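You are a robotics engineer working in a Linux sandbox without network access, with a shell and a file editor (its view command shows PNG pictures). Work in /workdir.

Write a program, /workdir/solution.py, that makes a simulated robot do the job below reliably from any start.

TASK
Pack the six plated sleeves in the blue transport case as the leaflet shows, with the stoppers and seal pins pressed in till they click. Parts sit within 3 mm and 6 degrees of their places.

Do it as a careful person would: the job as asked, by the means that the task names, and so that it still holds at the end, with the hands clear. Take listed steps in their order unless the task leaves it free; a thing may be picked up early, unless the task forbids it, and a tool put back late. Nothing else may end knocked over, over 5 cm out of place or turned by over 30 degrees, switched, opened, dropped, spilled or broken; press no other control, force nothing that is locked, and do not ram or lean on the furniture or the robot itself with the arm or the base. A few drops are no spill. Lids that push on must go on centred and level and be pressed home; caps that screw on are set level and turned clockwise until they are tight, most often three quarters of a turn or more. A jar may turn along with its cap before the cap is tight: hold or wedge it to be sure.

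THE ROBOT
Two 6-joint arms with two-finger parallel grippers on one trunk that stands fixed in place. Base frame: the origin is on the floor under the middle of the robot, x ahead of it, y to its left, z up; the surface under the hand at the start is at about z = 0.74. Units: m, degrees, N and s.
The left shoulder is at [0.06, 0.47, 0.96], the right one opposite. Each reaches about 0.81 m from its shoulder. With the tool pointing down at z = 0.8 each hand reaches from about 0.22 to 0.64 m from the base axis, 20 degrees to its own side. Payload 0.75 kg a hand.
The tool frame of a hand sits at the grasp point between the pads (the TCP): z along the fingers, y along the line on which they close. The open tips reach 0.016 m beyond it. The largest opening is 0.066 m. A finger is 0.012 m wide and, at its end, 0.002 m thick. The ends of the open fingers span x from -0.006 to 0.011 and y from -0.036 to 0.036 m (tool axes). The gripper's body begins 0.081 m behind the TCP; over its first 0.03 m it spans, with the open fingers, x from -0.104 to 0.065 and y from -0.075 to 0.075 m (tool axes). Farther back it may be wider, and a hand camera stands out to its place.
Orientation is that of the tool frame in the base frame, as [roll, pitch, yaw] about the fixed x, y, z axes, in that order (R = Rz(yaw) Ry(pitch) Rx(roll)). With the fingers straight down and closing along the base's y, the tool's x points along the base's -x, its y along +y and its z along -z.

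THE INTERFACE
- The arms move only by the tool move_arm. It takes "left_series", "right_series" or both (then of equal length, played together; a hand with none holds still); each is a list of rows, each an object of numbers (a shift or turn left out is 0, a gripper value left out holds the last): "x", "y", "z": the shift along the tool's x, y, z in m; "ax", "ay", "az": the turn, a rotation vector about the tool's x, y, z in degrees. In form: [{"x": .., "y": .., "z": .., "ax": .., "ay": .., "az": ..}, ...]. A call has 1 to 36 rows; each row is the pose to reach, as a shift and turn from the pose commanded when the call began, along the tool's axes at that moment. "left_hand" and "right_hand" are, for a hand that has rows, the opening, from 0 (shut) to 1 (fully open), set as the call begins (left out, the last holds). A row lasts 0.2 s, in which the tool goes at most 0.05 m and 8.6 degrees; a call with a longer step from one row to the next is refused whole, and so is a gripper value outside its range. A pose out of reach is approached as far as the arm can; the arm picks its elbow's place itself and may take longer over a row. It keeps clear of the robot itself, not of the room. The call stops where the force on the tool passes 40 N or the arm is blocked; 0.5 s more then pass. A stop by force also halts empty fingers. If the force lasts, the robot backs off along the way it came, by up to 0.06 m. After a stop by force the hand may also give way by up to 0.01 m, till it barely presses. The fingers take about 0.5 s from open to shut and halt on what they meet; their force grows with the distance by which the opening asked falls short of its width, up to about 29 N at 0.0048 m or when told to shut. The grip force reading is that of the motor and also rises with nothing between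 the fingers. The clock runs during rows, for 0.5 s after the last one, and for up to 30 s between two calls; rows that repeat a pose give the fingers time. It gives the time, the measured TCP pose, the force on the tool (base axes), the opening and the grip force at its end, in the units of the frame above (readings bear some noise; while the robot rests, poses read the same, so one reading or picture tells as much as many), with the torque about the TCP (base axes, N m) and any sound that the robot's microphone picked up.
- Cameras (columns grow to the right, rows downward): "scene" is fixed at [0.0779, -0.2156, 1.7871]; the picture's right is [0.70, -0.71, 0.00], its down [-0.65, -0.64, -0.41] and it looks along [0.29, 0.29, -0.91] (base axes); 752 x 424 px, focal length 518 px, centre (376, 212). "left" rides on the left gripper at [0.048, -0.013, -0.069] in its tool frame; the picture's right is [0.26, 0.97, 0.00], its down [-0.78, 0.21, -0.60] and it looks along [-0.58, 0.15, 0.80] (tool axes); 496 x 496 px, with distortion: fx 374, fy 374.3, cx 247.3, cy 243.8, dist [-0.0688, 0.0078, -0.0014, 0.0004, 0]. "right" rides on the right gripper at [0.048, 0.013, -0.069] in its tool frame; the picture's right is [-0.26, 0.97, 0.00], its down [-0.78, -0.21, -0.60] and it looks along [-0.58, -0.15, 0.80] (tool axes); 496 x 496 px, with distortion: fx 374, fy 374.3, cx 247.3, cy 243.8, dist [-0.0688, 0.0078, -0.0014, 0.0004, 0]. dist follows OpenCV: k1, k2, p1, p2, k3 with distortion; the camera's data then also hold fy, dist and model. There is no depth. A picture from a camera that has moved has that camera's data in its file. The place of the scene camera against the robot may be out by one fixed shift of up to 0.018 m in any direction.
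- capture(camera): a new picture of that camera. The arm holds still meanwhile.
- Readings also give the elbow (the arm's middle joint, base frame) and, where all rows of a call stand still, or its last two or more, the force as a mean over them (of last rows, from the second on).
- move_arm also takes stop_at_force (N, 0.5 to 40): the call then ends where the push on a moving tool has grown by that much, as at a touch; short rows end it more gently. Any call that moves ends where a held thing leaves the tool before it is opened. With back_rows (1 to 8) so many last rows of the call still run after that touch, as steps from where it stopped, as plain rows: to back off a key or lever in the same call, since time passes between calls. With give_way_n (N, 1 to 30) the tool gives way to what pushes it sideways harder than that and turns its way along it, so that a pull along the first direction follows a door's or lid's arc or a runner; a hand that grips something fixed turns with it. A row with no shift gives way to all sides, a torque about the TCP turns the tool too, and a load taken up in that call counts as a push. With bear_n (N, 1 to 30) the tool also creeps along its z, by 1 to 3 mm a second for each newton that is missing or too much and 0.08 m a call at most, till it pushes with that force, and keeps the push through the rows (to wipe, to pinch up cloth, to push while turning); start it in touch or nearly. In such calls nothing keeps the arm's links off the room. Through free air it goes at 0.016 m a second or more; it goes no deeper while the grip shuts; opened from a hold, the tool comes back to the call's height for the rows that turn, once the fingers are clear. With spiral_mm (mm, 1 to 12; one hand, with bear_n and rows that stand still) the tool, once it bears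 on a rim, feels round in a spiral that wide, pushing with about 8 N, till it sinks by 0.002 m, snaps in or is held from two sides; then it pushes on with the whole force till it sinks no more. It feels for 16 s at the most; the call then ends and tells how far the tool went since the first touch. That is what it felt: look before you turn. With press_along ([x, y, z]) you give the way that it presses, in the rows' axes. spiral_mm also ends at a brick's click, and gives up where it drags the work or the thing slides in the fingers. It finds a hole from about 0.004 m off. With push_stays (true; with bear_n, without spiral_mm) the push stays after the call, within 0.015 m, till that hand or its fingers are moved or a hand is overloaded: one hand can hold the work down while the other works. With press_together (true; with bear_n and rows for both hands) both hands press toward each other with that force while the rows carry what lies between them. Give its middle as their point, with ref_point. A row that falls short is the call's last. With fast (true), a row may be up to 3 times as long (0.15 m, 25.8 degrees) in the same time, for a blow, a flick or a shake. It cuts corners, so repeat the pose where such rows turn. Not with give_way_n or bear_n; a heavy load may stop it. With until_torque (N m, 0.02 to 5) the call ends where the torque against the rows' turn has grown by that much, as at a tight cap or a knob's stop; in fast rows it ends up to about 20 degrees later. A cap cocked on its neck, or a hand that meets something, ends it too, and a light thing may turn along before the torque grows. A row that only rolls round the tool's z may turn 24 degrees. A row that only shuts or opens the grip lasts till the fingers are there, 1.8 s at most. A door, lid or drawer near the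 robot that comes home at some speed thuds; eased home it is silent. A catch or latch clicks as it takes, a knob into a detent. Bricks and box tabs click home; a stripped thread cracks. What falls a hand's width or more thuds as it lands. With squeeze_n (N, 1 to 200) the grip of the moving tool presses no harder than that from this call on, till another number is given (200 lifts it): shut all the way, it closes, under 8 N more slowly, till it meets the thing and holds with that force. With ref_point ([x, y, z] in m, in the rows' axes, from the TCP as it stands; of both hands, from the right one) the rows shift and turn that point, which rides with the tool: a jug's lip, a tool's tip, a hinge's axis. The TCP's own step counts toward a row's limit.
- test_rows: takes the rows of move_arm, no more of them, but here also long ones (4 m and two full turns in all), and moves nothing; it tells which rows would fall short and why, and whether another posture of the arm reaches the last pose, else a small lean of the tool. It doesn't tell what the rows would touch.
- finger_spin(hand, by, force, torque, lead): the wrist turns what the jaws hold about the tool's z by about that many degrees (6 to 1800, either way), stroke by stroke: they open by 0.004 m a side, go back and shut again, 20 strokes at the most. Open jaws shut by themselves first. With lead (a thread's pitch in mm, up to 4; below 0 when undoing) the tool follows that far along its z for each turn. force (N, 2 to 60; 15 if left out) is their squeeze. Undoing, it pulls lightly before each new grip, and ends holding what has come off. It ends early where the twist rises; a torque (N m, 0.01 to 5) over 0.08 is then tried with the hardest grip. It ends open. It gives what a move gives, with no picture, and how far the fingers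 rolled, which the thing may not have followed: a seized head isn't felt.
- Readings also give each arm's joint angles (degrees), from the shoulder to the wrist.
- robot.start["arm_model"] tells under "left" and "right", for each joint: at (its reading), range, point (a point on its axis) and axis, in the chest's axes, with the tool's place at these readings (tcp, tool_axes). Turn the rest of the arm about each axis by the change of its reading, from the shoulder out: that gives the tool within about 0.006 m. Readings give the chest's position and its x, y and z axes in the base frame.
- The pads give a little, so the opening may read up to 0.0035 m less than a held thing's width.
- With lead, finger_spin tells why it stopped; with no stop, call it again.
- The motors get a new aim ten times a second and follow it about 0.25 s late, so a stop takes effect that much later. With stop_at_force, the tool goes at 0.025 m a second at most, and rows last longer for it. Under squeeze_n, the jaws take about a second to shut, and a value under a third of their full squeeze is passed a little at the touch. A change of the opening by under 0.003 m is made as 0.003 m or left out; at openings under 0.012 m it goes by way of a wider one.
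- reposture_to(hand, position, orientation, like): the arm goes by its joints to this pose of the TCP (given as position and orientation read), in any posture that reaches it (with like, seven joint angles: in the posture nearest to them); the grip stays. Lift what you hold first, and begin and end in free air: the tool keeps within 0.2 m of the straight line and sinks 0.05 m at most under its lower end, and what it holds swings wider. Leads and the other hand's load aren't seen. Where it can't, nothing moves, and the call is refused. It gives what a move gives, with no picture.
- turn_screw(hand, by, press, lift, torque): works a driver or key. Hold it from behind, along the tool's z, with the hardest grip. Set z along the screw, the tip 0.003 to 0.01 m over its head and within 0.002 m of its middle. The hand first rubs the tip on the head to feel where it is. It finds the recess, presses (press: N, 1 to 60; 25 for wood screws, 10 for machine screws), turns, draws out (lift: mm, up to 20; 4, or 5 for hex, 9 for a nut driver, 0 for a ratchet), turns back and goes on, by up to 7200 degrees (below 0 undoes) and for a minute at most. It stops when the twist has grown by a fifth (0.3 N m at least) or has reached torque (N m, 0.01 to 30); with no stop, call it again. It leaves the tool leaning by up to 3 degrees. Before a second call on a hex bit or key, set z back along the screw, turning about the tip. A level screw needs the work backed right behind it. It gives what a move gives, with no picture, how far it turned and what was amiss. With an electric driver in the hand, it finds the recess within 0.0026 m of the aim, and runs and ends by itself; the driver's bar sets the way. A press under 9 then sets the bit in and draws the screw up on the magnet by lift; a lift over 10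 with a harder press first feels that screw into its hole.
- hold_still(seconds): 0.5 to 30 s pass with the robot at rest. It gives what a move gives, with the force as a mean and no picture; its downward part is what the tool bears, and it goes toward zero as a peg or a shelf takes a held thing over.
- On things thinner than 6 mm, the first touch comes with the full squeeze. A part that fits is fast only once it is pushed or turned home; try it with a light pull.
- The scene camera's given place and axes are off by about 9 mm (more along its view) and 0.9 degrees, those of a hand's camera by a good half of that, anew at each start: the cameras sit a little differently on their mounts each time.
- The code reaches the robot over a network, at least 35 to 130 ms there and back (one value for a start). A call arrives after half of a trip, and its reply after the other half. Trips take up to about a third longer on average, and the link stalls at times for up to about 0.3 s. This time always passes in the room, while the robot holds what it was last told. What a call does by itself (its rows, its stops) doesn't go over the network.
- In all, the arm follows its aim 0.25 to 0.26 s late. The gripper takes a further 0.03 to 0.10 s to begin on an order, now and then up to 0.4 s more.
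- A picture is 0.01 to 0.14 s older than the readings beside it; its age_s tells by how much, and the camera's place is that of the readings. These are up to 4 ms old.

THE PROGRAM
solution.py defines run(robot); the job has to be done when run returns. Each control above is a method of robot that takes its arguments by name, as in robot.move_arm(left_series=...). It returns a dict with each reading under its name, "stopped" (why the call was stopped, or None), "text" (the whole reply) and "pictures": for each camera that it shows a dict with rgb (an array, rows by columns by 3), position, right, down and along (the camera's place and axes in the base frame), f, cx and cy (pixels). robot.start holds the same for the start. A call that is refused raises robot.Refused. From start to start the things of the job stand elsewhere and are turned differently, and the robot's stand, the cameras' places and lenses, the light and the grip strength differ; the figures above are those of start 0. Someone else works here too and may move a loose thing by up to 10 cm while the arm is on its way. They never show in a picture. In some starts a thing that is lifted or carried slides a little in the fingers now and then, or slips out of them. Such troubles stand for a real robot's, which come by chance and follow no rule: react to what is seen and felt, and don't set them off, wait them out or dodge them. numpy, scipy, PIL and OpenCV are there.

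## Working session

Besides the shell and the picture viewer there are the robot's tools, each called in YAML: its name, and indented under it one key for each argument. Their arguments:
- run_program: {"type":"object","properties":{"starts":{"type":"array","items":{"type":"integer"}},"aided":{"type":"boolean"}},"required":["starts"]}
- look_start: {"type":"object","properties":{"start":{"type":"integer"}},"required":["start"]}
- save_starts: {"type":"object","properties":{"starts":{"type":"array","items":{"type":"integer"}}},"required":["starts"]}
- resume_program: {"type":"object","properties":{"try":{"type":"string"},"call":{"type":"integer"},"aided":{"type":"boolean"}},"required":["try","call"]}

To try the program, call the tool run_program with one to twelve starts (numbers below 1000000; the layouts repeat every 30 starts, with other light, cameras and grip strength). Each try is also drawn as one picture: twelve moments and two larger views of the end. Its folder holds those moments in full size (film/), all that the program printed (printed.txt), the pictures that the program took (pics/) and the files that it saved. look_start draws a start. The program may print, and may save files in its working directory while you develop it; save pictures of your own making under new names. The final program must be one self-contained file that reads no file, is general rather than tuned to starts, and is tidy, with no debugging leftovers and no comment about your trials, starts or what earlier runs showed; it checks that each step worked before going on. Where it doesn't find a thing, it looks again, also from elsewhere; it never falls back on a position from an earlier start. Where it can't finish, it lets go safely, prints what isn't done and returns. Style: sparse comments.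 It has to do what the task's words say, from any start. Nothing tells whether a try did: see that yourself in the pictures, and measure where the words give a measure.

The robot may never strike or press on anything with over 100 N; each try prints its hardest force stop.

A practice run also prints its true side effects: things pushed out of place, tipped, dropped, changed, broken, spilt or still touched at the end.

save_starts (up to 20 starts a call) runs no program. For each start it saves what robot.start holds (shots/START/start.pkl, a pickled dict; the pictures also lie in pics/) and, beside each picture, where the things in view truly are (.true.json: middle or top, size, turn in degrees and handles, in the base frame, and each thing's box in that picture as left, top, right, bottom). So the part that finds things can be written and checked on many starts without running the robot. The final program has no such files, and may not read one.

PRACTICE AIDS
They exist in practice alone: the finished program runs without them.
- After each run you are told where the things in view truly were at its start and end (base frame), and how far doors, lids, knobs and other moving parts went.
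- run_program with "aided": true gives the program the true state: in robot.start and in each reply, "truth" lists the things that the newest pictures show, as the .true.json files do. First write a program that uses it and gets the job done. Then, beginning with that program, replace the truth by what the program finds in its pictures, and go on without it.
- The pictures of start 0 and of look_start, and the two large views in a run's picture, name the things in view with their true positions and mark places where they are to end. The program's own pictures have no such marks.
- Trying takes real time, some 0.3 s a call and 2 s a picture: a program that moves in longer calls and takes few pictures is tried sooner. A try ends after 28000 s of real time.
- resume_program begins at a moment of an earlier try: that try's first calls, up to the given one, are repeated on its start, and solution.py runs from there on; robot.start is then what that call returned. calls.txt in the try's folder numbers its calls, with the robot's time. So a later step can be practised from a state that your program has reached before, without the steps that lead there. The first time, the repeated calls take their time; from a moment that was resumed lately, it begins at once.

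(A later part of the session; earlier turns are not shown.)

```bash
cd /workdir && cat src/i_job.py; cat src/dev.py src/e10.py src/e14.py
```

```text
# ---------------------------------------------------------------- arranging the table

AREA = Shape('area', None, [box(100, 100, (0, 30))])
ZONE = Shape('zone', None, [box(135, 75, (0, 50))])


class Arranger(Handler):
    """Finds lost parts, and moves things to where the arms can work on them."""

    home = None

    def open_seats(self, shape):
        places = [part.place for part in self.packed(shape)]
        wanted = [shift(z=PLUGGED) @ part.place for part in self.packed(SLEEVE)] if shape is STOPPER else seats(shape)
        return [seat for seat in wanted if all(norm((seat - place)[:2, 3]) > 0.015 for place in places)]

    def next_shape(self):
        return next((shape for shape in ORDER if len(self.packed(shape)) < WANTED[shape]), None)

    def nearest_arm(self, point):
        return min(self.arms, key=lambda arm: norm(arm.shoulder - point))

    def confirm(self, part, views):
        """Whether a view shows a part about where it is thought to be."""
        for view in views:
            fit = self.measure(part, view, part.pose)
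            if fit.hits > 15 and fit.share > 0.6:
                part.pose = slid(part, fit.pose)
                return True
        return False

    def find_case(self, views):
        shape, others = self.looks(self.case)
        around = [part for part in others if not part.holder]

        def verify(_, where):
            fit = self.settled_fit(shape, where, views, around)
            return fit if fit and fit.hits > 90 and fit.share > 0.5 else None

        fit, yaw = max(search(shape, views, around, verify), key=lambda fit: fit.merit, default=None), yaw_of(self.case.pose)
        if fit:
            self.case.pose = on_table(*fit.pose[:2, 3], yaw + wrap(yaw_of(fit.pose) - yaw, 180))
        return fit

    def find_fallen_in(self, shape, views):
        """A part that slipped over its seat may have gone in; one that has to click still counts as loose."""
        for seat in self.open_seats(shape) if shape is self.next_shape() else ():
            part = Part(shape, shift(z=UNCLICKED.get(shape, 0)) @ seat, self.case)
            if self.lacking(shape) and self.confirm(part, views):
                self.parts.append(Part(shape, part.pose) if shape in UNCLICKED else part)

    def seek(self, shape, point, part=None):
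        """Looks from several sides round a point, then all over the table; first of all where a doubted part was."""
        self.parts.append(UNSEEN)
        try:
            views = list(self.tour(self.nearest_arm(point), Part(AREA, on_table(*point[:2])), 3, (0.26, 0.3, 0.34)))
            if part and part.holder and not self.confirm(self.case, views):
                shape, part = CASE, None
            if part and self.confirm(part, views):
                return
            stale = [part] if shape is not CASE else []
            if shape in (RACK, *DIVIDERS):
                stale += [other for other in self.all(RACK) + self.loose(LONG) + self.loose(SHORT) if other not in self.held()]
            self.parts = [other for other in self.parts if other not in stale]
            for swing in (None, 0, 30, -30):
                views = views if swing is None else self.overview(swing)
                if shape is CASE and self.find_case(views):
                    return
                if shape is not CASE:
                    self.find_fallen_in(shape, views)
                    self.take_stock(views)
                    if self.lacking(shape) and shape.perches:
                        self.discover(shape, views, perched=True)
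                    if not any(map(self.lacking, [shape] + [other.shape for other in stale if other])):
                        return
            raise Missing(f'the {shape.name} is nowhere to be seen')
        finally:
            self.parts.remove(UNSEEN)
            dbg('   sought', shape.name, point, '->', [(p.centre, lean_of(p.pose)) for p in self.loose(shape)])

    def stages(self, where, without=()):
        """Each step to come, with its goals and its terrain, were the case at a pose."""
        inside = [Part(CASE, where)]
        for k, shape in enumerate(ORDER):
            goals = [where @ seat for seat in seats(shape)]
            if len(self.packed(shape)) < len(goals):
                around = [part for part in self.others(self.case, *without) if not part.holder and part.shape not in ORDER[:k + 1]]
                yield shape, goals, Terrain([STAND] + around + inside)
            inside += [Part(shape, goal) for goal in goals]

    def efforts(self, shape, poses, terrain, width):
        return np.array([holds(arm, shape, poses, terrain, width)[0] for arm in self.arms])

    def workload(self, where, covered=(), limit=np.inf):
        """How awkward the rest of the job is with the case at a pose, and which parts it would cover or shut in."""
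        total, blocked = 0, list(covered)
        for shape, goals, terrain in self.stages(where, covered):
            grips, waiting = GRIPS[shape], [part for part in self.loose(shape) if part not in covered]
            costs = self.efforts(shape, goals, terrain, grips.loose) + grips.cost
            if waiting:
                picks = self.efforts(shape, [part.pose for part in waiting], terrain, grips.opening)
                if shape in DIVIDERS and np.isfinite(picks.max(1)).any():
                    costs += picks.max(1, keepdims=True)
                blocked += [part for part, cost in zip(waiting, picks.min((0, 2))) if shape in SMALL and cost > 5]
            total += costs.min((0, 2)).max() * (2 if shape in (STOPPER, PIN) else 1)
            if total > limit:
                return np.inf, []
        return total + 1.3 * CARRY * len(blocked), blocked

    def clearance(self, shape, poses, *without):
        """For each pose of a shape: whether fixed things leave it free, and the small parts that are in its way."""
        small = [part for kind in SMALL for part in self.loose(kind)]
        poses, points = shift(z=0.002) @ poses, skin(shape, 0.012)
        terrain, covered = self.terrain(*without, *small), [[] for _ in poses]
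        free = (terrain.room(poses, points) > 2) & terrain.bears(poses, points)
        for part in small:
            for i in np.flatnonzero(free)[Terrain([part]).room(poses[free], points) < 3]:
                covered[i].append(part)
        return free, covered

    def shut_in(self, parts, where):
        """Those of the parts that no grasp reaches past the empty case at a pose."""
        terrain = Terrain([STAND, Part(CASE, where)] + self.others(self.case, *self.movable()))
        return [part for part in parts if not any(np.isfinite(pickups(arm, part, terrain)[0]).any() for arm in self.arms)]

    def best_place(self):
        """Where the case is best packed, and the small parts that have to make way."""
        limit, blocked = self.workload(self.case.pose)
        best, trapped = (self.case.pose, blocked), self.shut_in(blocked, self.case.pose)
        dbg('  workload', limit, [p.shape.name for p in blocked], len(trapped))
        limit += 50 * len(trapped) - 1.5 * CARRY
        if limit < 6 or self.packed(LONG):
            return best
        x, y, yaw = grid(np.arange(0.4, 0.55, 0.015), np.arange(-0.18, 0.19, 0.02), range(30, 151, 15))
        places = on_table(x, y, yaw)
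        free, covered = self.clearance(CASE, places, self.case)
        aside, clearing = (y / 0.12) ** 2, 1.3 * CARRY * np.array([len(parts) for parts in covered])
        rank = np.where(free, clearing + aside + ((x - 0.4) / 0.06) ** 2 + ((yaw - 90) / 50) ** 2, np.inf)
        for k, i in enumerate(np.argsort(rank)[:min(400, free.sum())]):
            if clearing[i] + aside[i] + 5 < limit and (k < 30 or limit > 18 + k / 10):
                cost, blocked = self.workload(places[i], covered[i], min(limit, 99))
                cost += aside[i] + 50 * len(self.shut_in(trapped, places[i]))
                if cost < limit and plan(self.arms, self.case, [places[i]], self.terrain(self.case, *blocked)):
                    best, limit = (places[i], blocked), cost
        dbg('  better', best[0][:2, 3], yaw_of(best[0]), [p.shape.name for p in best[1]], limit)
        return best

    def handy_spots(self, part, where):
        """Free spots from which a part will be easy to pack, with the case at a pose."""
        shape, grips = part.shape, GRIPS[part.shape]
        spots = free_spots(shape, shape.rests, self.terrain(part), 100, Terrain([Part(ZONE, where), Part(ZONE, on_table(*part.centre[:2]))]))
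        for goals, terrain in (stage[1:] for stage in self.stages(where) if stage[0] is shape and spots):
            costs = self.efforts(shape, spots, terrain, grips.opening)
            costs += np.minimum(self.efforts(shape, goals, terrain, grips.loose).min(1, keepdims=True) + grips.cost, 8)
            spots = [spots[i] for i in np.argsort(costs.min((0, 2)))[:25]]
        return spots

    def carry(self, part, goals):
        """Brings a part to one of some spots on the table; tells whether there was a way."""
        for _ in range(10 if goals else 0):
            move = plan(self.arms, part, goals, self.terrain(part))
            if move is None:
                break
            dbg('   carry', part.shape.name, part.centre, move.arm.side, 'cost %.1f' % move.cost, 'skew', move.skew, 'to', move.target[:2, 3], move.goal)
            try:
                if not move.arm.load:
                    self.take(move)
                    continue
                self.set_down(move)
            except Trouble:
                part.failures += 1
                raise
            if move.goal is not None:
                return True
        return False

    def set_aside(self, part, where):
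        for _ in range(3):
            spots = self.handy_spots(part, where)
            if self.carry(part, spots):
                return True
            if not spots or self.held() or not self.unblock(part, spots, where):
                break
        return False

    def movable(self):
        return [part for shape in (*SMALL, HOOD) for part in self.loose(shape)]

    def unblock(self, part, goals, where):
        """Moves one of the neighbours that shut in a part or its goals."""
        around = sorted((other for other in self.movable() if other is not part),
                        key=lambda other: min(norm(other.centre - point) for point in (part.centre, goals[0][:3, 3])))[:8]
        if not plan(self.arms, part, goals, self.terrain(part, *around)):
            return False
        for other in around[::-1]:
            if plan(self.arms, part, goals, self.terrain(part, *(rest for rest in around if rest is not other))):
                around.remove(other)
        dbg('  unblock', part.shape.name, [p.shape.name for p in around])
        return any(self.carry(other, self.handy_spots(other, where)) for other in around)

    def make_room(self):
        where, blocked = self.best_place()
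        waiting = [part for part in blocked if not self.set_aside(part, where)]
        if norm(where - self.case.pose) > 0.01 and self.clearance(CASE, where[None], self.case)[1] == [[]] and self.carry(self.case, [where]):
            arm = next(arm for arm in self.arms if not arm.parked)
            self.locate(self.case, self.look_at(arm, self.case, arm.tool()))
            for part in waiting:
                self.set_aside(part, where)

    def fetch_rack(self, rack):
        """Where a divider stands out of reach, draws the rack nearer by another one, though no more than a little."""
        dividers = self.loose(LONG) + self.loose(SHORT)

        def effort(motions):
            terrain = self.terrain(rack, *dividers)
            return np.max([(self.efforts(part.shape, motions @ part.pose, terrain, GRIPS[part.shape].opening)
                            + GRIPS[part.shape].cost).min((0, 2)) for part in dividers], 0)

        now = effort(np.eye(4)[None])[0]
        dbg('  rack effort', now)
        if now < 5.5:
            return
        centre, heading = self.home = self.home or (rack.centre, yaw_of(rack.pose))
        pull, way, yaw = grid((0.018, 0.027, 0.036), range(120, 241, 15), range(-18, 19, 6))
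        motions = (pose(p=centre - rack.centre + apply(turn('z', way), [1, 0, 0]) * pull[:, None])
                   @ about(rack.centre, wrap(heading - yaw_of(rack.pose), 180) + yaw))
        free, covered = self.clearance(RACK, motions @ rack.pose, rack, *dividers)
        cost = effort(motions) + (pull / 0.036) ** 2 + (yaw / 18) ** 2 + CARRY * np.array([len(parts) for parts in covered])
        i = np.argmin(np.where(free, cost, np.inf))
        dbg('  better rack', pull[i], way[i], yaw[i], cost[i], len(covered[i]))
        if free[i] and cost[i] < now and all(self.set_aside(part, self.case.pose) for part in covered[i]):
            moves = [plan(self.arms, part, [motions[i] @ part.pose], self.terrain(rack, *dividers)) for part in dividers]
            if any(moves):
                move = min(filter(None, moves), key=lambda move: move.cost)
                self.drag(move, motions[i] @ move.part.pose)
                self.seek(RACK, apply(motions[i], rack.centre))


# ---------------------------------------------------------------- the job

class Packer(Arranger):
    def inspect(self, part, views):
        """Checks that a part sits in the case, and measures where."""
        part.place = shift(*part.place[:2, 3], seats(part.shape)[0][2, 3]) @ turn('z', yaw_of(part.place))
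        cases = [self.locate(self.case, view) for view in views]
        fits = [self.measure(part, view, case @ part.place) for view, case in zip(views, cases)]
        seen = [inv(case) @ fit.pose for case, fit in zip(cases, fits) if fit.hits > 20 and fit.share > 0.5]
        if seen:
            dbg('   SEAT', *[pr(s) for s in seen])
            part.place = shift(*np.mean(seen, 0)[:2, 3], part.place[2, 3]) @ turn('z', yaw_of(seen[0]))
        elif any(fit.absent for fit in fits):
            raise Lost(part)
        for sleeve in self.packed(SLEEVE) if part.shape is STOPPER else ():
            if norm((sleeve.place - part.place)[:2, 3]) < 0.015:
                sleeve.place = shift(z=-PLUGGED) @ part.place

    def astray(self, part):
        """The shift, in the frame of the case, that would bring a packed part to the middle of its seat."""
        return min(((seat - part.place)[:2, 3] for seat in seats(part.shape)), key=norm)

    def straighten(self):
        """The cells leave the sleeves too much play: those off the middle are shifted by their stoppers."""
        for allowed in (0.0014, 0.0017, 0.002, 0.0023, np.inf):
            views = list(self.tour(self.nearest_arm(self.case.centre), self.case, 2, (0.21, 0.25)))
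            for part in self.packed(STOPPER):
                self.inspect(part, views)
            crooked = [part for part in self.packed(STOPPER) if norm(self.astray(part)) > allowed]
            dbg('  AUDIT', [round(norm(self.astray(part)) * 1e3, 1) for part in self.packed(STOPPER)])
            truth(self, 'stopper')
            if not crooked:
                return
            for part in crooked:
                place = shift(*self.astray(part)) @ part.place
                move = plan(self.arms, part, [self.case.pose @ place], self.terrain(part), relays=False)
                if move:
                    self.drag(move, place, PLUGGED)
                    self.inspect(part, [self.see(move.arm)])

    def prepare(self, shape):
        for rack in self.all(RACK) if shape in DIVIDERS else ():
            self.fetch_rack(rack)
        if shape is HOOD:
            self.straighten()
        self.make_room()

    def advance(self, shape):
        """Takes up the next part of a shape, or puts the one in hand where it goes."""
        goals = [self.case.pose @ seat for seat in self.open_seats(shape)]
        held = self.held()
        parts = held or self.loose(shape)
        moves = [plan(self.arms, part, goals, self.terrain(part)) for part in parts]
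        if not any(moves):
            if not held and any(self.unblock(part, goals, self.case.pose) for part in parts):
                return
            raise Stuck(f'there is no way to pack the {shape.name}')
        move = min(filter(None, moves), key=lambda move: move.cost)
        dbg('  ', move.arm.side, move.part.centre, 'goal', move.goal, 'cost %.1f' % move.cost, 'skew', move.skew, 'grasp', pr(move.grasp @ shift(*TIP))[:3], 'tilt %.0f' % (180 - lean_of(move.grasp)))
        try:
            if not held:
                if shape is HOOD and move.goal is not None and not move.skew:
                    self.locate(self.case, self.look_at(move.arm, self.case, move.target @ move.grasp, OPENING))
                    self.travel(move.arm, shift(z=ENTRY[HOOD]) @ move.target @ move.grasp, OPENING)
                    self.locate(self.case, self.see(move.arm))
                self.take(move)
            elif move.goal is None:
                self.set_down(move)
            else:
                {LONG: self.slot_in, SHORT: self.slot_in, SLEEVE: self.stand_in, STOPPER: self.press_in,
                 HOOD: self.cover, PIN: self.press_in}[shape](move)
                self.release(move.arm, self.case)
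                self.inspect(move.part, [self.see(move.arm)])
                truth(self, shape.name)
        except Trouble:
            move.part.failures += 1
            raise

    def back_off(self):
        for arm in self.arms:
            if not arm.parked and apply(arm.tool(), TIP)[2] < TABLE + 0.15:
                if not arm.load:
                    arm.grip(max(arm.width, 0.013))
                arm.follow(arm.climb(arm.tool(), 0.04 * ease(7)), learn=False)

    def recover(self, trouble):
        """Finds what was lost, and gives up a grasp that leads nowhere; tells whether the step has to begin anew."""
        dbg('TROUBLE', self.robot.n, trouble)
        self.back_off()
        if isinstance(trouble, Lost):
            part = trouble.part
            if trouble.dropped and part is not self.case:
                self.parts = [other for other in self.parts if other is not part]
            self.seek(part.shape, part.centre, part if part in self.parts and not trouble.dropped else None)
        stuck = isinstance(trouble, Stuck) or any(part.failures % 3 == 0 < part.failures for part in self.held())
        if stuck and not any(part.fallen and self.set_aside(part, self.case.pose) for part in self.held()):
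            self.put_down()
        return stuck

    def pack(self):
        """Works through the leaflet; gives up only after many troubles with no progress between them."""
        pending, prepared, troubles, record = None, None, 0, 0
        for _ in range(250):
            shape, held = self.next_shape(), self.held()
            if not pending and not shape:
                return
            mark(self, shape and shape.name)
            try:
                if pending:
                    prepared = None if self.recover(pending) else prepared
                    pending = None
                elif held and held[0].shape is not shape:
                    if not self.set_aside(held[0], self.case.pose):
                        self.put_down()
                elif not self.loose(shape):
                    self.seek(shape, self.case.centre)
                elif prepared is not shape and not held:
                    self.prepare(shape)
                    prepared = shape
                else:
                    self.advance(shape)
            except (Trouble, self.robot.Refused) as trouble:
                done = sum(len(self.packed(kind)) for kind in ORDER)
                troubles = troubles * (done <= record) + (4 if isinstance(trouble, Missing) else 1)
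                pending = pending if isinstance(pending, Lost) and type(trouble) is Trouble else trouble
                record = max(done, record)
                if troubles > 11:
                    raise

    def put_down(self):
        """Sets whatever is held on a free spot, just as it hangs."""
        for arm in self.arms:
            if arm.load:
                shape, hanging, terrain = arm.load.shape, arm.tool() @ arm.grasp, self.terrain()
                x, y, yaw = grid(np.arange(0.28, 0.6, 0.02), np.arange(-0.5, 0.51, 0.02), (-30, 0, 30))
                spots = on_table(x, y, yaw) @ resting(shape, pose(hanging[:3, :3]))[0]
                cost = strain(arm, spots @ inv(arm.grasp), GRIPS[shape].loose, 0.03, terrain)
                room = terrain.room(shift(z=0.002) @ spots, skin(shape)) * terrain.bears(spots, skin(shape))
                spot = spots[np.argmin(np.minimum(cost, 99) - 30 * room)]
                self.travel(arm, shift(z=0.015) @ spot @ inv(arm.grasp))
                self.lower(arm, spot)
                self.release(arm)

    def finish(self):
        """Leaves the hands empty and clear, and tells what is not done."""
        for step in (self.back_off, self.put_down, *(functools.partial(self.park, arm) for arm in self.arms)):
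            try:
                step()
            except (Trouble, self.robot.Refused) as trouble:
                print(f'While clearing the hands: {trouble}.')
        left = [f'{WANTED[shape] - len(self.packed(shape))} x {shape.name}' for shape in ORDER if len(self.packed(shape)) < WANTED[shape]]
        left += ['centring a sleeve' for part in self.packed(STOPPER) if norm(self.astray(part)) > 0.003]
        print('Not done: ' + ', '.join(left) + '.' if left else 'The case is packed and sealed.')


def run(robot):
    packer = Packer(robot)
    try:
        packer.survey()
        packer.pack()
    except (Trouble, robot.Refused) as trouble:
        print(f'Giving up: {trouble}.')
    packer.finish()

import builtins, pickle, time, traceback, io, base64
def dbg(*a):
    with open('out.txt','a') as f: builtins.print(*a,file=f)
np.set_printoptions(precision=2,suppress=True,linewidth=220)
SHAPES={s.name:s for s in(CASE,LONG,SHORT,SLEEVE,STOPPER,HOOD,PIN,RACK,BLOCK,LEAFLET)}
class Recorder:
    def __init__(s,r,n=0): s.r=r; s.start=r.start; s.Refused=r.Refused; s.log=[('start',{},r.start,'')]; s.tag=''; s.n=n; s.marks={}; s.shots=[]; s.t0=time.time()
    def __getattr__(s,n):
        def f(**k):
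            x=getattr(s.r,n)(**k); s.n+=1; s.log.append((n,k,small(x),s.n)); s.now=x.get('time_s') or vars(s).get('now')
            if n=='move_arm':
                odd=[l for l in x['text'].split('\n') if 'reach' in l or not l.startswith(('left','right','chest','time_s','stop'))]
                if x['stopped'] or odd: dbg('   [call %d]'%s.n,x['stopped'],str(odd)[:300])
            return x
        return f
def small(x):
    x=dict(x); x['pictures']={c:dict(p,rgb=cv2.imencode('.jpg',p['rgb'],[1,97,cv2.IMWRITE_JPEG_SAMPLING_FACTOR,cv2.IMWRITE_JPEG_SAMPLING_FACTOR_444])[1]) for c,p in (x.get('pictures') or {}).items()}
    return x
def freeze(o):
    def conv(x):
        if isinstance(x,Shape): return ('S',x.name)
        if isinstance(x,Recorder): return ('R',)
        if isinstance(x,(Part,Arm)):
            k=id(x)
            if k not in table: table[k]=None; table[k]=(type(x).__name__,{a:conv(None if a=='patches' else b) for a,b in vars(x).items()})
            return ('O',k)
        if isinstance(x,np.ndarray): return ('A',x.tolist())
        if isinstance(x,(list,tuple)): return ('L',[conv(y) for y in x])
        if isinstance(x,dict): return ('D',[(conv(a),conv(b)) for a,b in x.items()])
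        return ('V',x.item() if isinstance(x,np.generic) else x)
    table={}; return conv(dict(vars(o))),table
def thaw(data,robot):
    top,table=data; made={}
    def conv(x):
        t=x[0]
        if t=='S': return SHAPES[x[1]]
        if t=='R': return robot
        if t=='O':
            if x[1] not in made:
                c,d=table[x[1]]; made[x[1]]=o=object.__new__(globals()[c]); o.__dict__.update({a:conv(b) for a,b in d.items()})
            return made[x[1]]
        if t=='A': return np.array(x[1])
        if t=='L': return [conv(y) for y in x[1]]
        if t=='D': return {conv(a):conv(b) for a,b in x[1]}
        return x[1]
    o=object.__new__(Packer); o.__dict__.update(conv(top))
    for p in o.parts: p.merit=0
    return o
def mark(S,text=''):
    S.robot.marks[S.robot.n]=freeze(S); dbg('== call',S.robot.n,'t',vars(S.robot).get('now'),'real %.0f'%(time.time()-S.robot.t0),text)
_see=Scene.see
def see(S,arm,*a,**k):
    v=_see(S,arm,*a,**k); v.n=S.robot.n
    S.robot.shots.append((S.robot.n,arm.side,freeze(S)) if UNSEEN not in S.parts else (S.robot.n,arm.side,None)); return v
Scene.see=see
def truth(S,*names):
    T=S.robot.capture(camera='scene').get('truth') or []
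    T=T['things'] if isinstance(T,dict) else T
    c=[t for t in T if 'case' in t['name']]
    for t in T:
        if c and any(n in t['name'] for n in names):
            d=apply(turn('z',-c[0]['yaw']),np.array(t['centre'])-c[0]['centre'])*1e3
            if abs(d[:2]).max()<130: dbg('   TRUE',t['name'],d,t['yaw']-c[0]['yaw'],t['foot_top_z'])
def print(*a): builtins.print(*a); dbg('PRINT',*a)
def run(robot):
    r=Recorder(robot,RESUME[0] if RESUME else 0)
    try:
        if RESUME: S=thaw(pickle.loads(base64.b64decode(RESUME[1])),r)
        else: S=Packer(r)
        main(S)
    except Exception:
        dbg(traceback.format_exc()); builtins.print(traceback.format_exc().splitlines()[-1])
    finally:
def describe(S):
    for a in S.arms:
        c=a.calibration; d=untwist(a.mount)
        dbg(a.side,'off',c[:6],'mount',d[:3]*1e3,np.degrees(d[3:]),'n',sum(s[0] is a for s in S.sightings))
    dbg('  '.join('%s(%.0f %.0f %.0f y%.0f)'%(p.shape.name,*p.centre*1e3,yaw_of(p.pose)) for p in S.parts))
def pr(T): x=untwist(T); return np.r_[x[:3]*1e3,np.degrees(x[3:])].round(1)
def main(S):
    try:
        if not RESUME: S.survey(); describe(S)
        S.pack()
    except (Trouble,S.robot.Refused) as t: print('Giving up:',t)
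    S.finish(); mark(S,'end')
class Enough(Exception): pass
_next=Packer.next_shape
def nxt(S):
    s=_next(S)
    if s is STOPPER: raise Enough()
    return s
Packer.next_shape=nxt
def main(S):
    try:
        if not hasattr(S,'top'):
            S.top=None
            for a in S.arms: a.note(S.robot.start)
            S.parts.append(UNSEEN); v=S.overview(); S.parts.remove(UNSEEN); S.find_top(v)
        for p in S.loose(SLEEVE):
            if p.centre[2]>TABLE+.05 and p not in S.held(): S.recover(Lost(p,dropped=True))
        S.pack()
    except (Trouble,S.robot.Refused,Enough) as t: print('Giving up:',t)
    S.finish(); mark(S,'end')
```

```bash
cd /workdir && cp -r src old/src_033 && cat > prod.sh <<'EOF'
#!/bin/bash
cd /workdir/src; cat [a-z]_*.py | grep -vE '^\s*(dbg|mark|truth)\(' > ../solution.py
cd ..; python3 -m py_compile solution.py && wc -l solution.py && grep -nE 'dbg|truth|mark\(|\bpr\(|\.n\b' solution.py; python3 -m pyflakes solution.py 2>&1 | head; md5sum solution.py
EOF
chmod +x prod.sh && ./prod.sh; awk 'length>150' solution.py | wc -l; df -h /workdir | tail -1; du -sh runs
```

```text
1984 solution.py
python3.13: No module named pyflakes
1ab9b6e69a40a7eed2f3862774997b04  solution.py
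0
/dev/vda        252G  9.1G   73G  12% /
7.6G	runs
```

run_program:
  starts: [60,61,62,63,64,65,66,67]

```text
start 60: the program ran to its end; ended at 1775 s after 912 calls; force stops 0; side effects: none; picture: runs/034_start60/film.png
truly, at the start (base frame, m): transport case middle [0.47, 0.047, 0.76], turned -92.0 degrees; long divider middle [0.62, 0.336, 0.765], turned -99.0 degrees; short divider middle [0.551, 0.347, 0.765], turned -99.0 degrees; short divider middle [0.585, 0.341, 0.765], turned -99.0 degrees; plated sleeve middle [0.382, 0.3, 0.769], turned -156.0 degrees; plated sleeve middle [0.447, 0.339, 0.769], turned 55.0 degrees; plated sleeve middle [0.456, 0.237, 0.769], turned 55.0 degrees; plated sleeve middle [0.308, 0.28, 0.769], turned -2.0 degrees; plated sleeve middle [0.637, 0.192, 0.769], turned -14.0 degrees; plated sleeve middle [0.317, 0.364, 0.769], turned -62.0 degrees; clear hood middle [0.359, -0.275, 0.784], turned -105.0 degrees; green stopper middle [0.36, 0.178, 0.753], turned -108.0 degrees; green stopper middle [0.261, 0.119, 0.753], turned -68.0 degrees; green stopper middle [0.281, 0.058, 0.753], turned -131.0 degrees; green stopper middle [0.297, -0.08, 0.753], turned 102.0 degrees; green stopper middle [0.483, -0.173, 0.753], turned -141.0 degrees
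truly, at the end (base frame, m): transport case middle [0.476, 0.044, 0.76], turned -92.0 degrees; long divider middle [0.476, 0.044, 0.761], turned -92.0 degrees; short divider middle [0.476, 0.066, 0.761], turned -2.0 degrees; short divider middle [0.475, 0.021, 0.761], turned -2.0 degrees; plated sleeve middle [0.453, 0.044, 0.773], turned 160.0 degrees; plated sleeve middle [0.498, 0.089, 0.773], turned 22.0 degrees; plated sleeve middle [0.454, 0.089, 0.773], turned 43.0 degrees; plated sleeve middle [0.497, -0.001, 0.773], turned -108.0 degrees; plated sleeve middle [0.452, 0.0, 0.773], turned -61.0 degrees; plated sleeve middle [0.497, 0.043, 0.773], turned -140.0 degrees; clear hood middle [0.475, 0.043, 0.804], turned 88.0 degrees; green stopper middle [0.454, 0.089, 0.805], turned -111.0 degrees; green stopper middle [0.497, 0.043, 0.805], turned 43.0 degrees; green stopper middle [0.453, 0.044, 0.805], turned -69.0 degrees; green stopper middle [0.498, 0.089, 0.805], turned 152.0 degrees; green stopper middle [0.497, -0.001, 0.805], turned -48.0 degrees
The case is packed and sealed.

start 61: the program ran to its end; ended at 1799 s after 921 calls; force stops 0; side effects: none; picture: runs/034_start61/film.png
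truly, at the start (base frame, m): transport case middle [0.589, -0.048, 0.76], turned -86.0 degrees; long divider middle [0.602, 0.24, 0.765], turned -91.0 degrees; short divider middle [0.532, 0.241, 0.765], turned -91.0 degrees; short divider middle [0.567, 0.24, 0.765], turned -91.0 degrees; plated sleeve middle [0.348, 0.205, 0.769], turned 65.0 degrees; plated sleeve middle [0.473, 0.182, 0.769], turned -63.0 degrees; plated sleeve middle [0.285, 0.054, 0.769], turned 151.0 degrees; plated sleeve middle [0.627, 0.101, 0.769], turned 78.0 degrees; plated sleeve middle [0.47, 0.342, 0.769], turned 121.0 degrees; plated sleeve middle [0.43, -0.02, 0.769], turned 166.0 degrees; clear hood middle [0.581, -0.313, 0.784], turned 118.0 degrees; green stopper middle [0.431, -0.111, 0.753], turned 166.0 degrees; green stopper middle [0.362, -0.375, 0.753], turned 130.0 degrees; green stopper middle [0.319, -0.174, 0.753], turned 98.0 degrees; green stopper middle [0.428, -0.27, 0.753], turned 112.0 degrees; green stopper middle [0.498, -0.116, 0.753], turned -173.0 degrees
truly, at the end (base frame, m): transport case middle [0.438, 0.096, 0.76], turned -60.0 degrees; long divider middle [0.438, 0.096, 0.761], turned -60.0 degrees; short divider middle [0.427, 0.115, 0.761], turned 30.0 degrees; short divider middle [0.45, 0.076, 0.761], turned 30.0 degrees; plated sleeve middle [0.435, 0.146, 0.773], turned 72.0 degrees; plated sleeve middle [0.396, 0.124, 0.773], turned -93.0 degrees; plated sleeve middle [0.441, 0.045, 0.773], turned 179.0 degrees; plated sleeve middle [0.457, 0.105, 0.773], turned 14.0 degrees; plated sleeve middle [0.418, 0.083, 0.773], turned 85.0 degrees; plated sleeve middle [0.48, 0.068, 0.773], turned -138.0 degrees; clear hood middle [0.438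, 0.095, 0.804], turned -60.0 degrees; green stopper middle [0.418, 0.083, 0.805], turned 134.0 degrees; green stopper middle [0.435, 0.146, 0.805], turned 106.0 degrees; green stopper middle [0.48, 0.068, 0.805], turned -16.0 degrees; green stopper middle [0.457, 0.105, 0.805], turned -103.0 degrees; green stopper middle [0.441, 0.045, 0.805], turned 177.0 degrees
The case is packed and sealed.

start 62: the program ran to its end; ended at 1816 s after 915 calls; force stops 0; side effects: none; picture: runs/034_start62/film.png
truly, at the start (base frame, m): transport case middle [0.506, 0.115, 0.76], turned -39.0 degrees; long divider middle [0.6, 0.33, 0.765], turned -90.0 degrees; short divider middle [0.53, 0.33, 0.765], turned -90.0 degrees; short divider middle [0.565, 0.33, 0.765], turned -90.0 degrees; plated sleeve middle [0.385, 0.364, 0.769], turned -162.0 degrees; plated sleeve middle [0.477, 0.447, 0.769], turned 125.0 degrees; plated sleeve middle [0.462, 0.339, 0.769], turned -37.0 degrees; plated sleeve middle [0.653, 0.285, 0.769], turned -134.0 degrees; plated sleeve middle [0.394, 0.268, 0.769], turned 170.0 degrees; plated sleeve middle [0.302, 0.196, 0.769], turned -127.0 degrees; clear hood middle [0.613, -0.231, 0.784], turned -128.0 degrees; green stopper middle [0.621, -0.038, 0.753], turned 11.0 degrees; green stopper middle [0.404, -0.092, 0.753], turned 174.0 degrees; green stopper middle [0.369, -0.04, 0.753], turned 158.0 degrees; green stopper middle [0.546, -0.072, 0.753], turned -157.0 degrees; green stopper middle [0.659, 0.077, 0.753], turned 29.0 degrees
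truly, at the end (base frame, m): transport case middle [0.447, 0.093, 0.76], turned -75.0 degrees; long divider middle [0.447, 0.093, 0.761], turned -75.0 degrees; short divider middle [0.441, 0.115, 0.761], turned 15.0 degrees; short divider middle [0.452, 0.072, 0.761], turned 15.0 degrees; plated sleeve middle [0.468, 0.099, 0.773], turned -163.0 degrees; plated sleeve middle [0.437, 0.043, 0.773], turned 86.0 degrees; plated sleeve middle [0.456, 0.143, 0.773], turned -41.0 degrees; plated sleeve middle [0.479, 0.056, 0.773], turned 136.0 degrees; plated sleeve middle [0.425, 0.087, 0.773], turned 160.0 degrees; plated sleeve middle [0.413, 0.13, 0.773], turned -123.0 degrees; clear hood middle [0.447, 0.094, 0.804], turned -75.0 degrees; green stopper middle [0.413, 0.13, 0.805], turned 49.0 degrees; green stopper middle [0.479, 0.056, 0.805], turned 178.0 degrees; green stopper middle [0.468, 0.099, 0.805], turned 174.0 degrees; green stopper middle [0.437, 0.043, 0.805], turned -140.0 degrees; green stopper middle [0.456, 0.143, 0.805], turned -45.0 degrees
The case is packed and sealed.

start 63: the program ran to its end; ended at 1612 s after 830 calls; force stops 0; side effects: none; picture: runs/034_start63/film.png
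truly, at the start (base frame, m): transport case middle [0.556, 0.004, 0.76], turned 85.0 degrees; long divider middle [0.629, 0.224, 0.765], turned -90.0 degrees; short divider middle [0.559, 0.224, 0.765], turned -90.0 degrees; short divider middle [0.594, 0.224, 0.765], turned -90.0 degrees; plated sleeve middle [0.418, 0.354, 0.769], turned -48.0 degrees; plated sleeve middle [0.484, 0.393, 0.769], turned 42.0 degrees; plated sleeve middle [0.337, 0.264, 0.769], turned 115.0 degrees; plated sleeve middle [0.437, 0.092, 0.769], turned 10.0 degrees; plated sleeve middle [0.444, 0.271, 0.769], turned 144.0 degrees; plated sleeve middle [0.391, 0.167, 0.769], turned -166.0 degrees; clear hood middle [0.646, -0.305, 0.784], turned 159.0 degrees; green stopper middle [0.336, 0.177, 0.753], turned 109.0 degrees; green stopper middle [0.568, -0.158, 0.753], turned -133.0 degrees; green stopper middle [0.468, -0.144, 0.753], turned 111.0 degrees; green stopper middle [0.368, -0.153, 0.753], turned 147.0 degrees; green stopper middle [0.473, -0.252, 0.753], turned 157.0 degrees
truly, at the end (base frame, m): transport case middle [0.462, -0.018, 0.76], turned 76.0 degrees; long divider middle [0.462, -0.018, 0.761], turned -104.0 degrees; short divider middle [0.468, 0.004, 0.761], turned -14.0 degrees; short divider middle [0.457, -0.04, 0.761], turned -14.0 degrees; plated sleeve middle [0.472, -0.067, 0.773], turned 171.0 degrees; plated sleeve middle [0.429, -0.056, 0.773], turned 23.0 degrees; plated sleeve middle [0.484, -0.023, 0.773], turned 7.0 degrees; plated sleeve middle [0.45, 0.031, 0.773], turned 13.0 degrees; plated sleeve middle [0.495, 0.02, 0.773], turned 162.0 degrees; plated sleeve middle [0.439, -0.013, 0.773], turned -171.0 degrees; clear hood middle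 [0.463, -0.018, 0.804], turned -104.0 degrees; green stopper middle [0.45, 0.031, 0.805], turned 66.0 degrees; green stopper middle [0.472, -0.067, 0.805], turned -116.0 degrees; green stopper middle [0.439, -0.013, 0.805], turned 109.0 degrees; green stopper middle [0.484, -0.023, 0.805], turned -168.0 degrees; green stopper middle [0.429, -0.056, 0.805], turned 180.0 degrees
The case is packed and sealed.

start 64: the program ran to its end; ended at 1759 s after 909 calls; force stops 0; side effects: none; picture: runs/034_start64/film.png
truly, at the start (base frame, m): transport case middle [0.512, -0.071, 0.76], turned -168.0 degrees; long divider middle [0.582, 0.214, 0.765], turned -108.0 degrees; short divider middle [0.516, 0.235, 0.765], turned -108.0 degrees; short divider middle [0.549, 0.224, 0.765], turned -108.0 degrees; plated sleeve middle [0.421, 0.183, 0.769], turned -74.0 degrees; plated sleeve middle [0.583, 0.09, 0.769], turned 105.0 degrees; plated sleeve middle [0.342, 0.208, 0.769], turned 20.0 degrees; plated sleeve middle [0.29, -0.02, 0.769], turned 78.0 degrees; plated sleeve middle [0.407, 0.125, 0.769], turned -18.0 degrees; plated sleeve middle [0.381, 0.279, 0.769], turned 103.0 degrees; clear hood middle [0.669, -0.318, 0.784], turned 25.0 degrees; green stopper middle [0.306, 0.142, 0.753], turned -83.0 degrees; green stopper middle [0.357, -0.129, 0.753], turned -84.0 degrees; green stopper middle [0.379, -0.27, 0.753], turned 117.0 degrees; green stopper middle [0.497, -0.228, 0.753], turned -51.0 degrees; green stopper middle [0.394, -0.2, 0.753], turned -5.0 degrees
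truly, at the end (base frame, m): transport case middle [0.451, 0.01, 0.76], turned -90.0 degrees; long divider middle [0.451, 0.01, 0.761], turned -90.0 degrees; short divider middle [0.451, 0.033, 0.761], turned 0.0 degrees; short divider middle [0.452, -0.012, 0.761], turned 0.0 degrees; plated sleeve middle [0.43, 0.01, 0.773], turned -97.0 degrees; plated sleeve middle [0.429, -0.034, 0.773], turned 71.0 degrees; plated sleeve middle [0.473, -0.033, 0.773], turned -35.0 degrees; plated sleeve middle [0.429, 0.056, 0.773], turned 91.0 degrees; plated sleeve middle [0.472, 0.054, 0.773], turned 13.0 degrees; plated sleeve middle [0.473, 0.009, 0.773], turned 32.0 degrees; clear hood middle [0.451, 0.011, 0.804], turned 90.0 degrees; green stopper middle [0.429, 0.056, 0.805], turned -111.0 degrees; green stopper middle [0.43, 0.01, 0.805], turned -124.0 degrees; green stopper middle [0.472, 0.054, 0.805], turned 18.0 degrees; green stopper middle [0.429, -0.034, 0.805], turned -29.0 degrees; green stopper middle [0.473, 0.009, 0.805], turned -92.0 degrees
The case is packed and sealed.

start 65: the program ran to its end; ended at 1863 s after 915 calls; force stops 0; side effects: none; picture: runs/034_start65/film.png
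truly, at the start (base frame, m): transport case middle [0.545, 0.001, 0.76], turned 88.0 degrees; long divider middle [0.582, 0.306, 0.765], turned -96.0 degrees; short divider middle [0.513, 0.313, 0.765], turned -96.0 degrees; short divider middle [0.548, 0.309, 0.765], turned -96.0 degrees; plated sleeve middle [0.407, 0.173, 0.769], turned -162.0 degrees; plated sleeve middle [0.566, 0.447, 0.769], turned 8.0 degrees; plated sleeve middle [0.307, 0.354, 0.769], turned 99.0 degrees; plated sleeve middle [0.608, 0.168, 0.769], turned 10.0 degrees; plated sleeve middle [0.474, 0.164, 0.769], turned 74.0 degrees; plated sleeve middle [0.29, 0.165, 0.769], turned 174.0 degrees; clear hood middle [0.57, -0.24, 0.784], turned -90.0 degrees; green stopper middle [0.352, -0.206, 0.753], turned 113.0 degrees; green stopper middle [0.293, -0.187, 0.753], turned -22.0 degrees; green stopper middle [0.388, -0.062, 0.753], turned -80.0 degrees; green stopper middle [0.31, -0.3, 0.753], turned -116.0 degrees; green stopper middle [0.412, 0.084, 0.753], turned 121.0 degrees
truly, at the end (base frame, m): transport case middle [0.475, 0.036, 0.76], turned 61.0 degrees; long divider middle [0.475, 0.036, 0.761], turned -119.0 degrees; short divider middle [0.465, 0.016, 0.761], turned -29.0 degrees; short divider middle [0.486, 0.055, 0.761], turned -29.0 degrees; plated sleeve middle [0.478, 0.085, 0.773], turned -160.0 degrees; plated sleeve middle [0.433, 0.006, 0.773], turned -33.0 degrees; plated sleeve middle [0.471, -0.016, 0.773], turned -175.0 degrees; plated sleeve middle [0.515, 0.065, 0.773], turned 1.0 degrees; plated sleeve middle [0.495, 0.025, 0.773], turned -86.0 degrees; plated sleeve middle [0.455, 0.046, 0.773], turned 161.0 degrees; clear hood middle [0.476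, 0.036, 0.804], turned -119.0 degrees; green stopper middle [0.455, 0.046, 0.805], turned 20.0 degrees; green stopper middle [0.495, 0.025, 0.805], turned -136.0 degrees; green stopper middle [0.433, 0.006, 0.805], turned -85.0 degrees; green stopper middle [0.471, -0.016, 0.805], turned 89.0 degrees; green stopper middle [0.515, 0.065, 0.805], turned 92.0 degrees
The case is packed and sealed.

start 66: the program ran to its end; ended at 2171 s after 1017 calls; force stops 0; side effects: none; picture: runs/034_start66/film.png
truly, at the start (base frame, m): transport case middle [0.556, 0.001, 0.76], turned -92.0 degrees; long divider middle [0.658, 0.224, 0.765], turned -95.0 degrees; short divider middle [0.588, 0.23, 0.765], turned -95.0 degrees; short divider middle [0.623, 0.227, 0.765], turned -95.0 degrees; plated sleeve middle [0.518, 0.158, 0.769], turned -126.0 degrees; plated sleeve middle [0.648, -0.038, 0.769], turned -18.0 degrees; plated sleeve middle [0.624, 0.343, 0.769], turned -112.0 degrees; plated sleeve middle [0.412, -0.13, 0.769], turned -37.0 degrees; plated sleeve middle [0.342, -0.067, 0.769], turned -168.0 degrees; plated sleeve middle [0.648, 0.102, 0.769], turned -156.0 degrees; clear hood middle [0.542, -0.358, 0.784], turned 117.0 degrees; green stopper middle [0.534, -0.192, 0.753], turned 106.0 degrees; green stopper middle [0.41, -0.318, 0.753], turned 176.0 degrees; green stopper middle [0.33, -0.157, 0.753], turned 161.0 degrees; green stopper middle [0.726, -0.291, 0.753], turned -46.0 degrees; green stopper middle [0.446, 0.153, 0.753], turned -148.0 degrees
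truly, at the end (base frame, m): transport case middle [0.407, 0.117, 0.76], turned -120.0 degrees; long divider middle [0.407, 0.117, 0.761], turned -120.0 degrees; short divider middle [0.418, 0.136, 0.761], turned -30.0 degrees; short divider middle [0.396, 0.097, 0.761], turned -31.0 degrees; plated sleeve middle [0.427, 0.105, 0.773], turned -126.0 degrees; plated sleeve middle [0.448, 0.145, 0.773], turned 12.0 degrees; plated sleeve middle [0.41, 0.166, 0.773], turned -134.0 degrees; plated sleeve middle [0.404, 0.067, 0.773], turned -38.0 degrees; plated sleeve middle [0.365, 0.09, 0.773], turned -176.0 degrees; plated sleeve middle [0.387, 0.127, 0.773], turned -83.0 degrees; clear hood middle [0.408, 0.117, 0.804], turned -120.0 degrees; green stopper middle [0.404, 0.067, 0.805], turned 159.0 degrees; green stopper middle [0.448, 0.145, 0.805], turned -168.0 degrees; green stopper middle [0.387, 0.127, 0.805], turned -68.0 degrees; green stopper middle [0.41, 0.166, 0.805], turned -29.0 degrees; green stopper middle [0.365, 0.09, 0.805], turned -156.0 degrees
The case is packed and sealed.

start 67: the program ran to its end; ended at 1611 s after 845 calls; force stops 0; side effects: none; picture: runs/034_start67/film.png
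truly, at the start (base frame, m): transport case middle [0.498, 0.08, 0.76], turned 85.0 degrees; long divider middle [0.618, 0.357, 0.765], turned -97.0 degrees; short divider middle [0.548, 0.366, 0.765], turned -97.0 degrees; short divider middle [0.583, 0.361, 0.765], turned -97.0 degrees; plated sleeve middle [0.411, 0.287, 0.769], turned -82.0 degrees; plated sleeve middle [0.603, 0.22, 0.769], turned 131.0 degrees; plated sleeve middle [0.303, 0.322, 0.769], turned 169.0 degrees; plated sleeve middle [0.333, 0.257, 0.769], turned -135.0 degrees; plated sleeve middle [0.476, 0.346, 0.769], turned -146.0 degrees; plated sleeve middle [0.629, 0.492, 0.769], turned 75.0 degrees; clear hood middle [0.615, -0.213, 0.784], turned -52.0 degrees; green stopper middle [0.347, -0.021, 0.753], turned -166.0 degrees; green stopper middle [0.431, -0.248, 0.753], turned -1.0 degrees; green stopper middle [0.462, -0.067, 0.753], turned 79.0 degrees; green stopper middle [0.423, -0.169, 0.753], turned 120.0 degrees; green stopper middle [0.599, 0.084, 0.753], turned 23.0 degrees
truly, at the end (base frame, m): transport case middle [0.501, 0.079, 0.76], turned 86.0 degrees; long divider middle [0.501, 0.079, 0.761], turned -94.0 degrees; short divider middle [0.503, 0.102, 0.761], turned -4.0 degrees; short divider middle [0.5, 0.057, 0.761], turned -4.0 degrees; plated sleeve middle [0.482, 0.126, 0.773], turned -94.0 degrees; plated sleeve middle [0.477, 0.035, 0.773], turned 96.0 degrees; plated sleeve middle [0.524, 0.078, 0.773], turned -159.0 degrees; plated sleeve middle [0.521, 0.032, 0.773], turned -22.0 degrees; plated sleeve middle [0.479, 0.081, 0.773], turned -179.0 degrees; plated sleeve middle [0.526, 0.123, 0.773], turned 35.0 degrees; clear hood middle [0.502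, 0.08, 0.804], turned 86.0 degrees; green stopper middle [0.479, 0.081, 0.805], turned -143.0 degrees; green stopper middle [0.526, 0.123, 0.805], turned 53.0 degrees; green stopper middle [0.477, 0.035, 0.805], turned 116.0 degrees; green stopper middle [0.521, 0.032, 0.805], turned -140.0 degrees; green stopper middle [0.524, 0.078, 0.805], turned 38.0 degrees
The case is packed and sealed.
```

View /workdir/runs/034_start66/film.png

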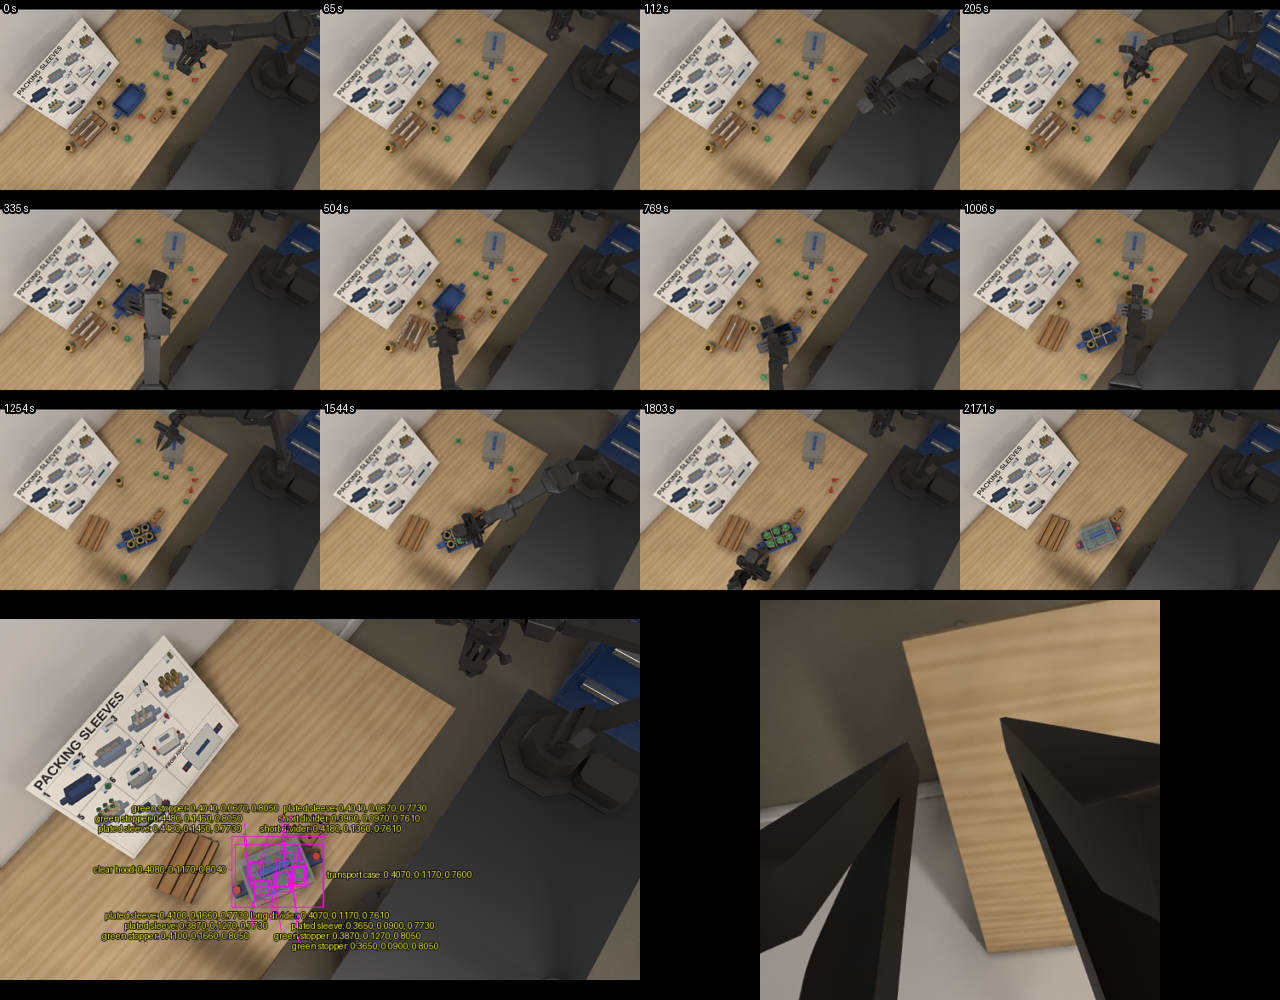

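```bash
cd /workdir && ls runs/034_start66 runs/034_start66/film && head -5 runs/034_start66/calls.txt && tail -3 runs/034_start66/calls.txt && cat runs/034_start66/printed.txt && ls runs/034_start66/pics | wc -l; grep -c snap runs/034_*/calls.txt
```

```text
runs/034_start66:
calls.txt
film
film.png
pics
printed.txt
solution.py

runs/034_start66/film:
00_0s.png
01_65s.png
02_112s.png
03_205s.png
04_335s.png
05_504s.png
06_769s.png
07_1006s.png
08_1254s.png
09_1544s.png
10_1803s.png
11_2171s.png
1 5.7 s move_arm
2 6.6 s reposture_to
3 11.7 s move_arm
4 12.5 s reposture_to
5 16.2 s move_arm
1015 2162.5 s move_arm
1016 2169.8 s move_arm
1017 2171.3 s move_arm
The case is packed and sealed.
388
runs/034_start60/calls.txt:0
runs/034_start61/calls.txt:0
runs/034_start62/calls.txt:0
runs/034_start63/calls.txt:0
runs/034_start64/calls.txt:0
runs/034_start65/calls.txt:0
runs/034_start66/calls.txt:0
runs/034_start67/calls.txt:0
```

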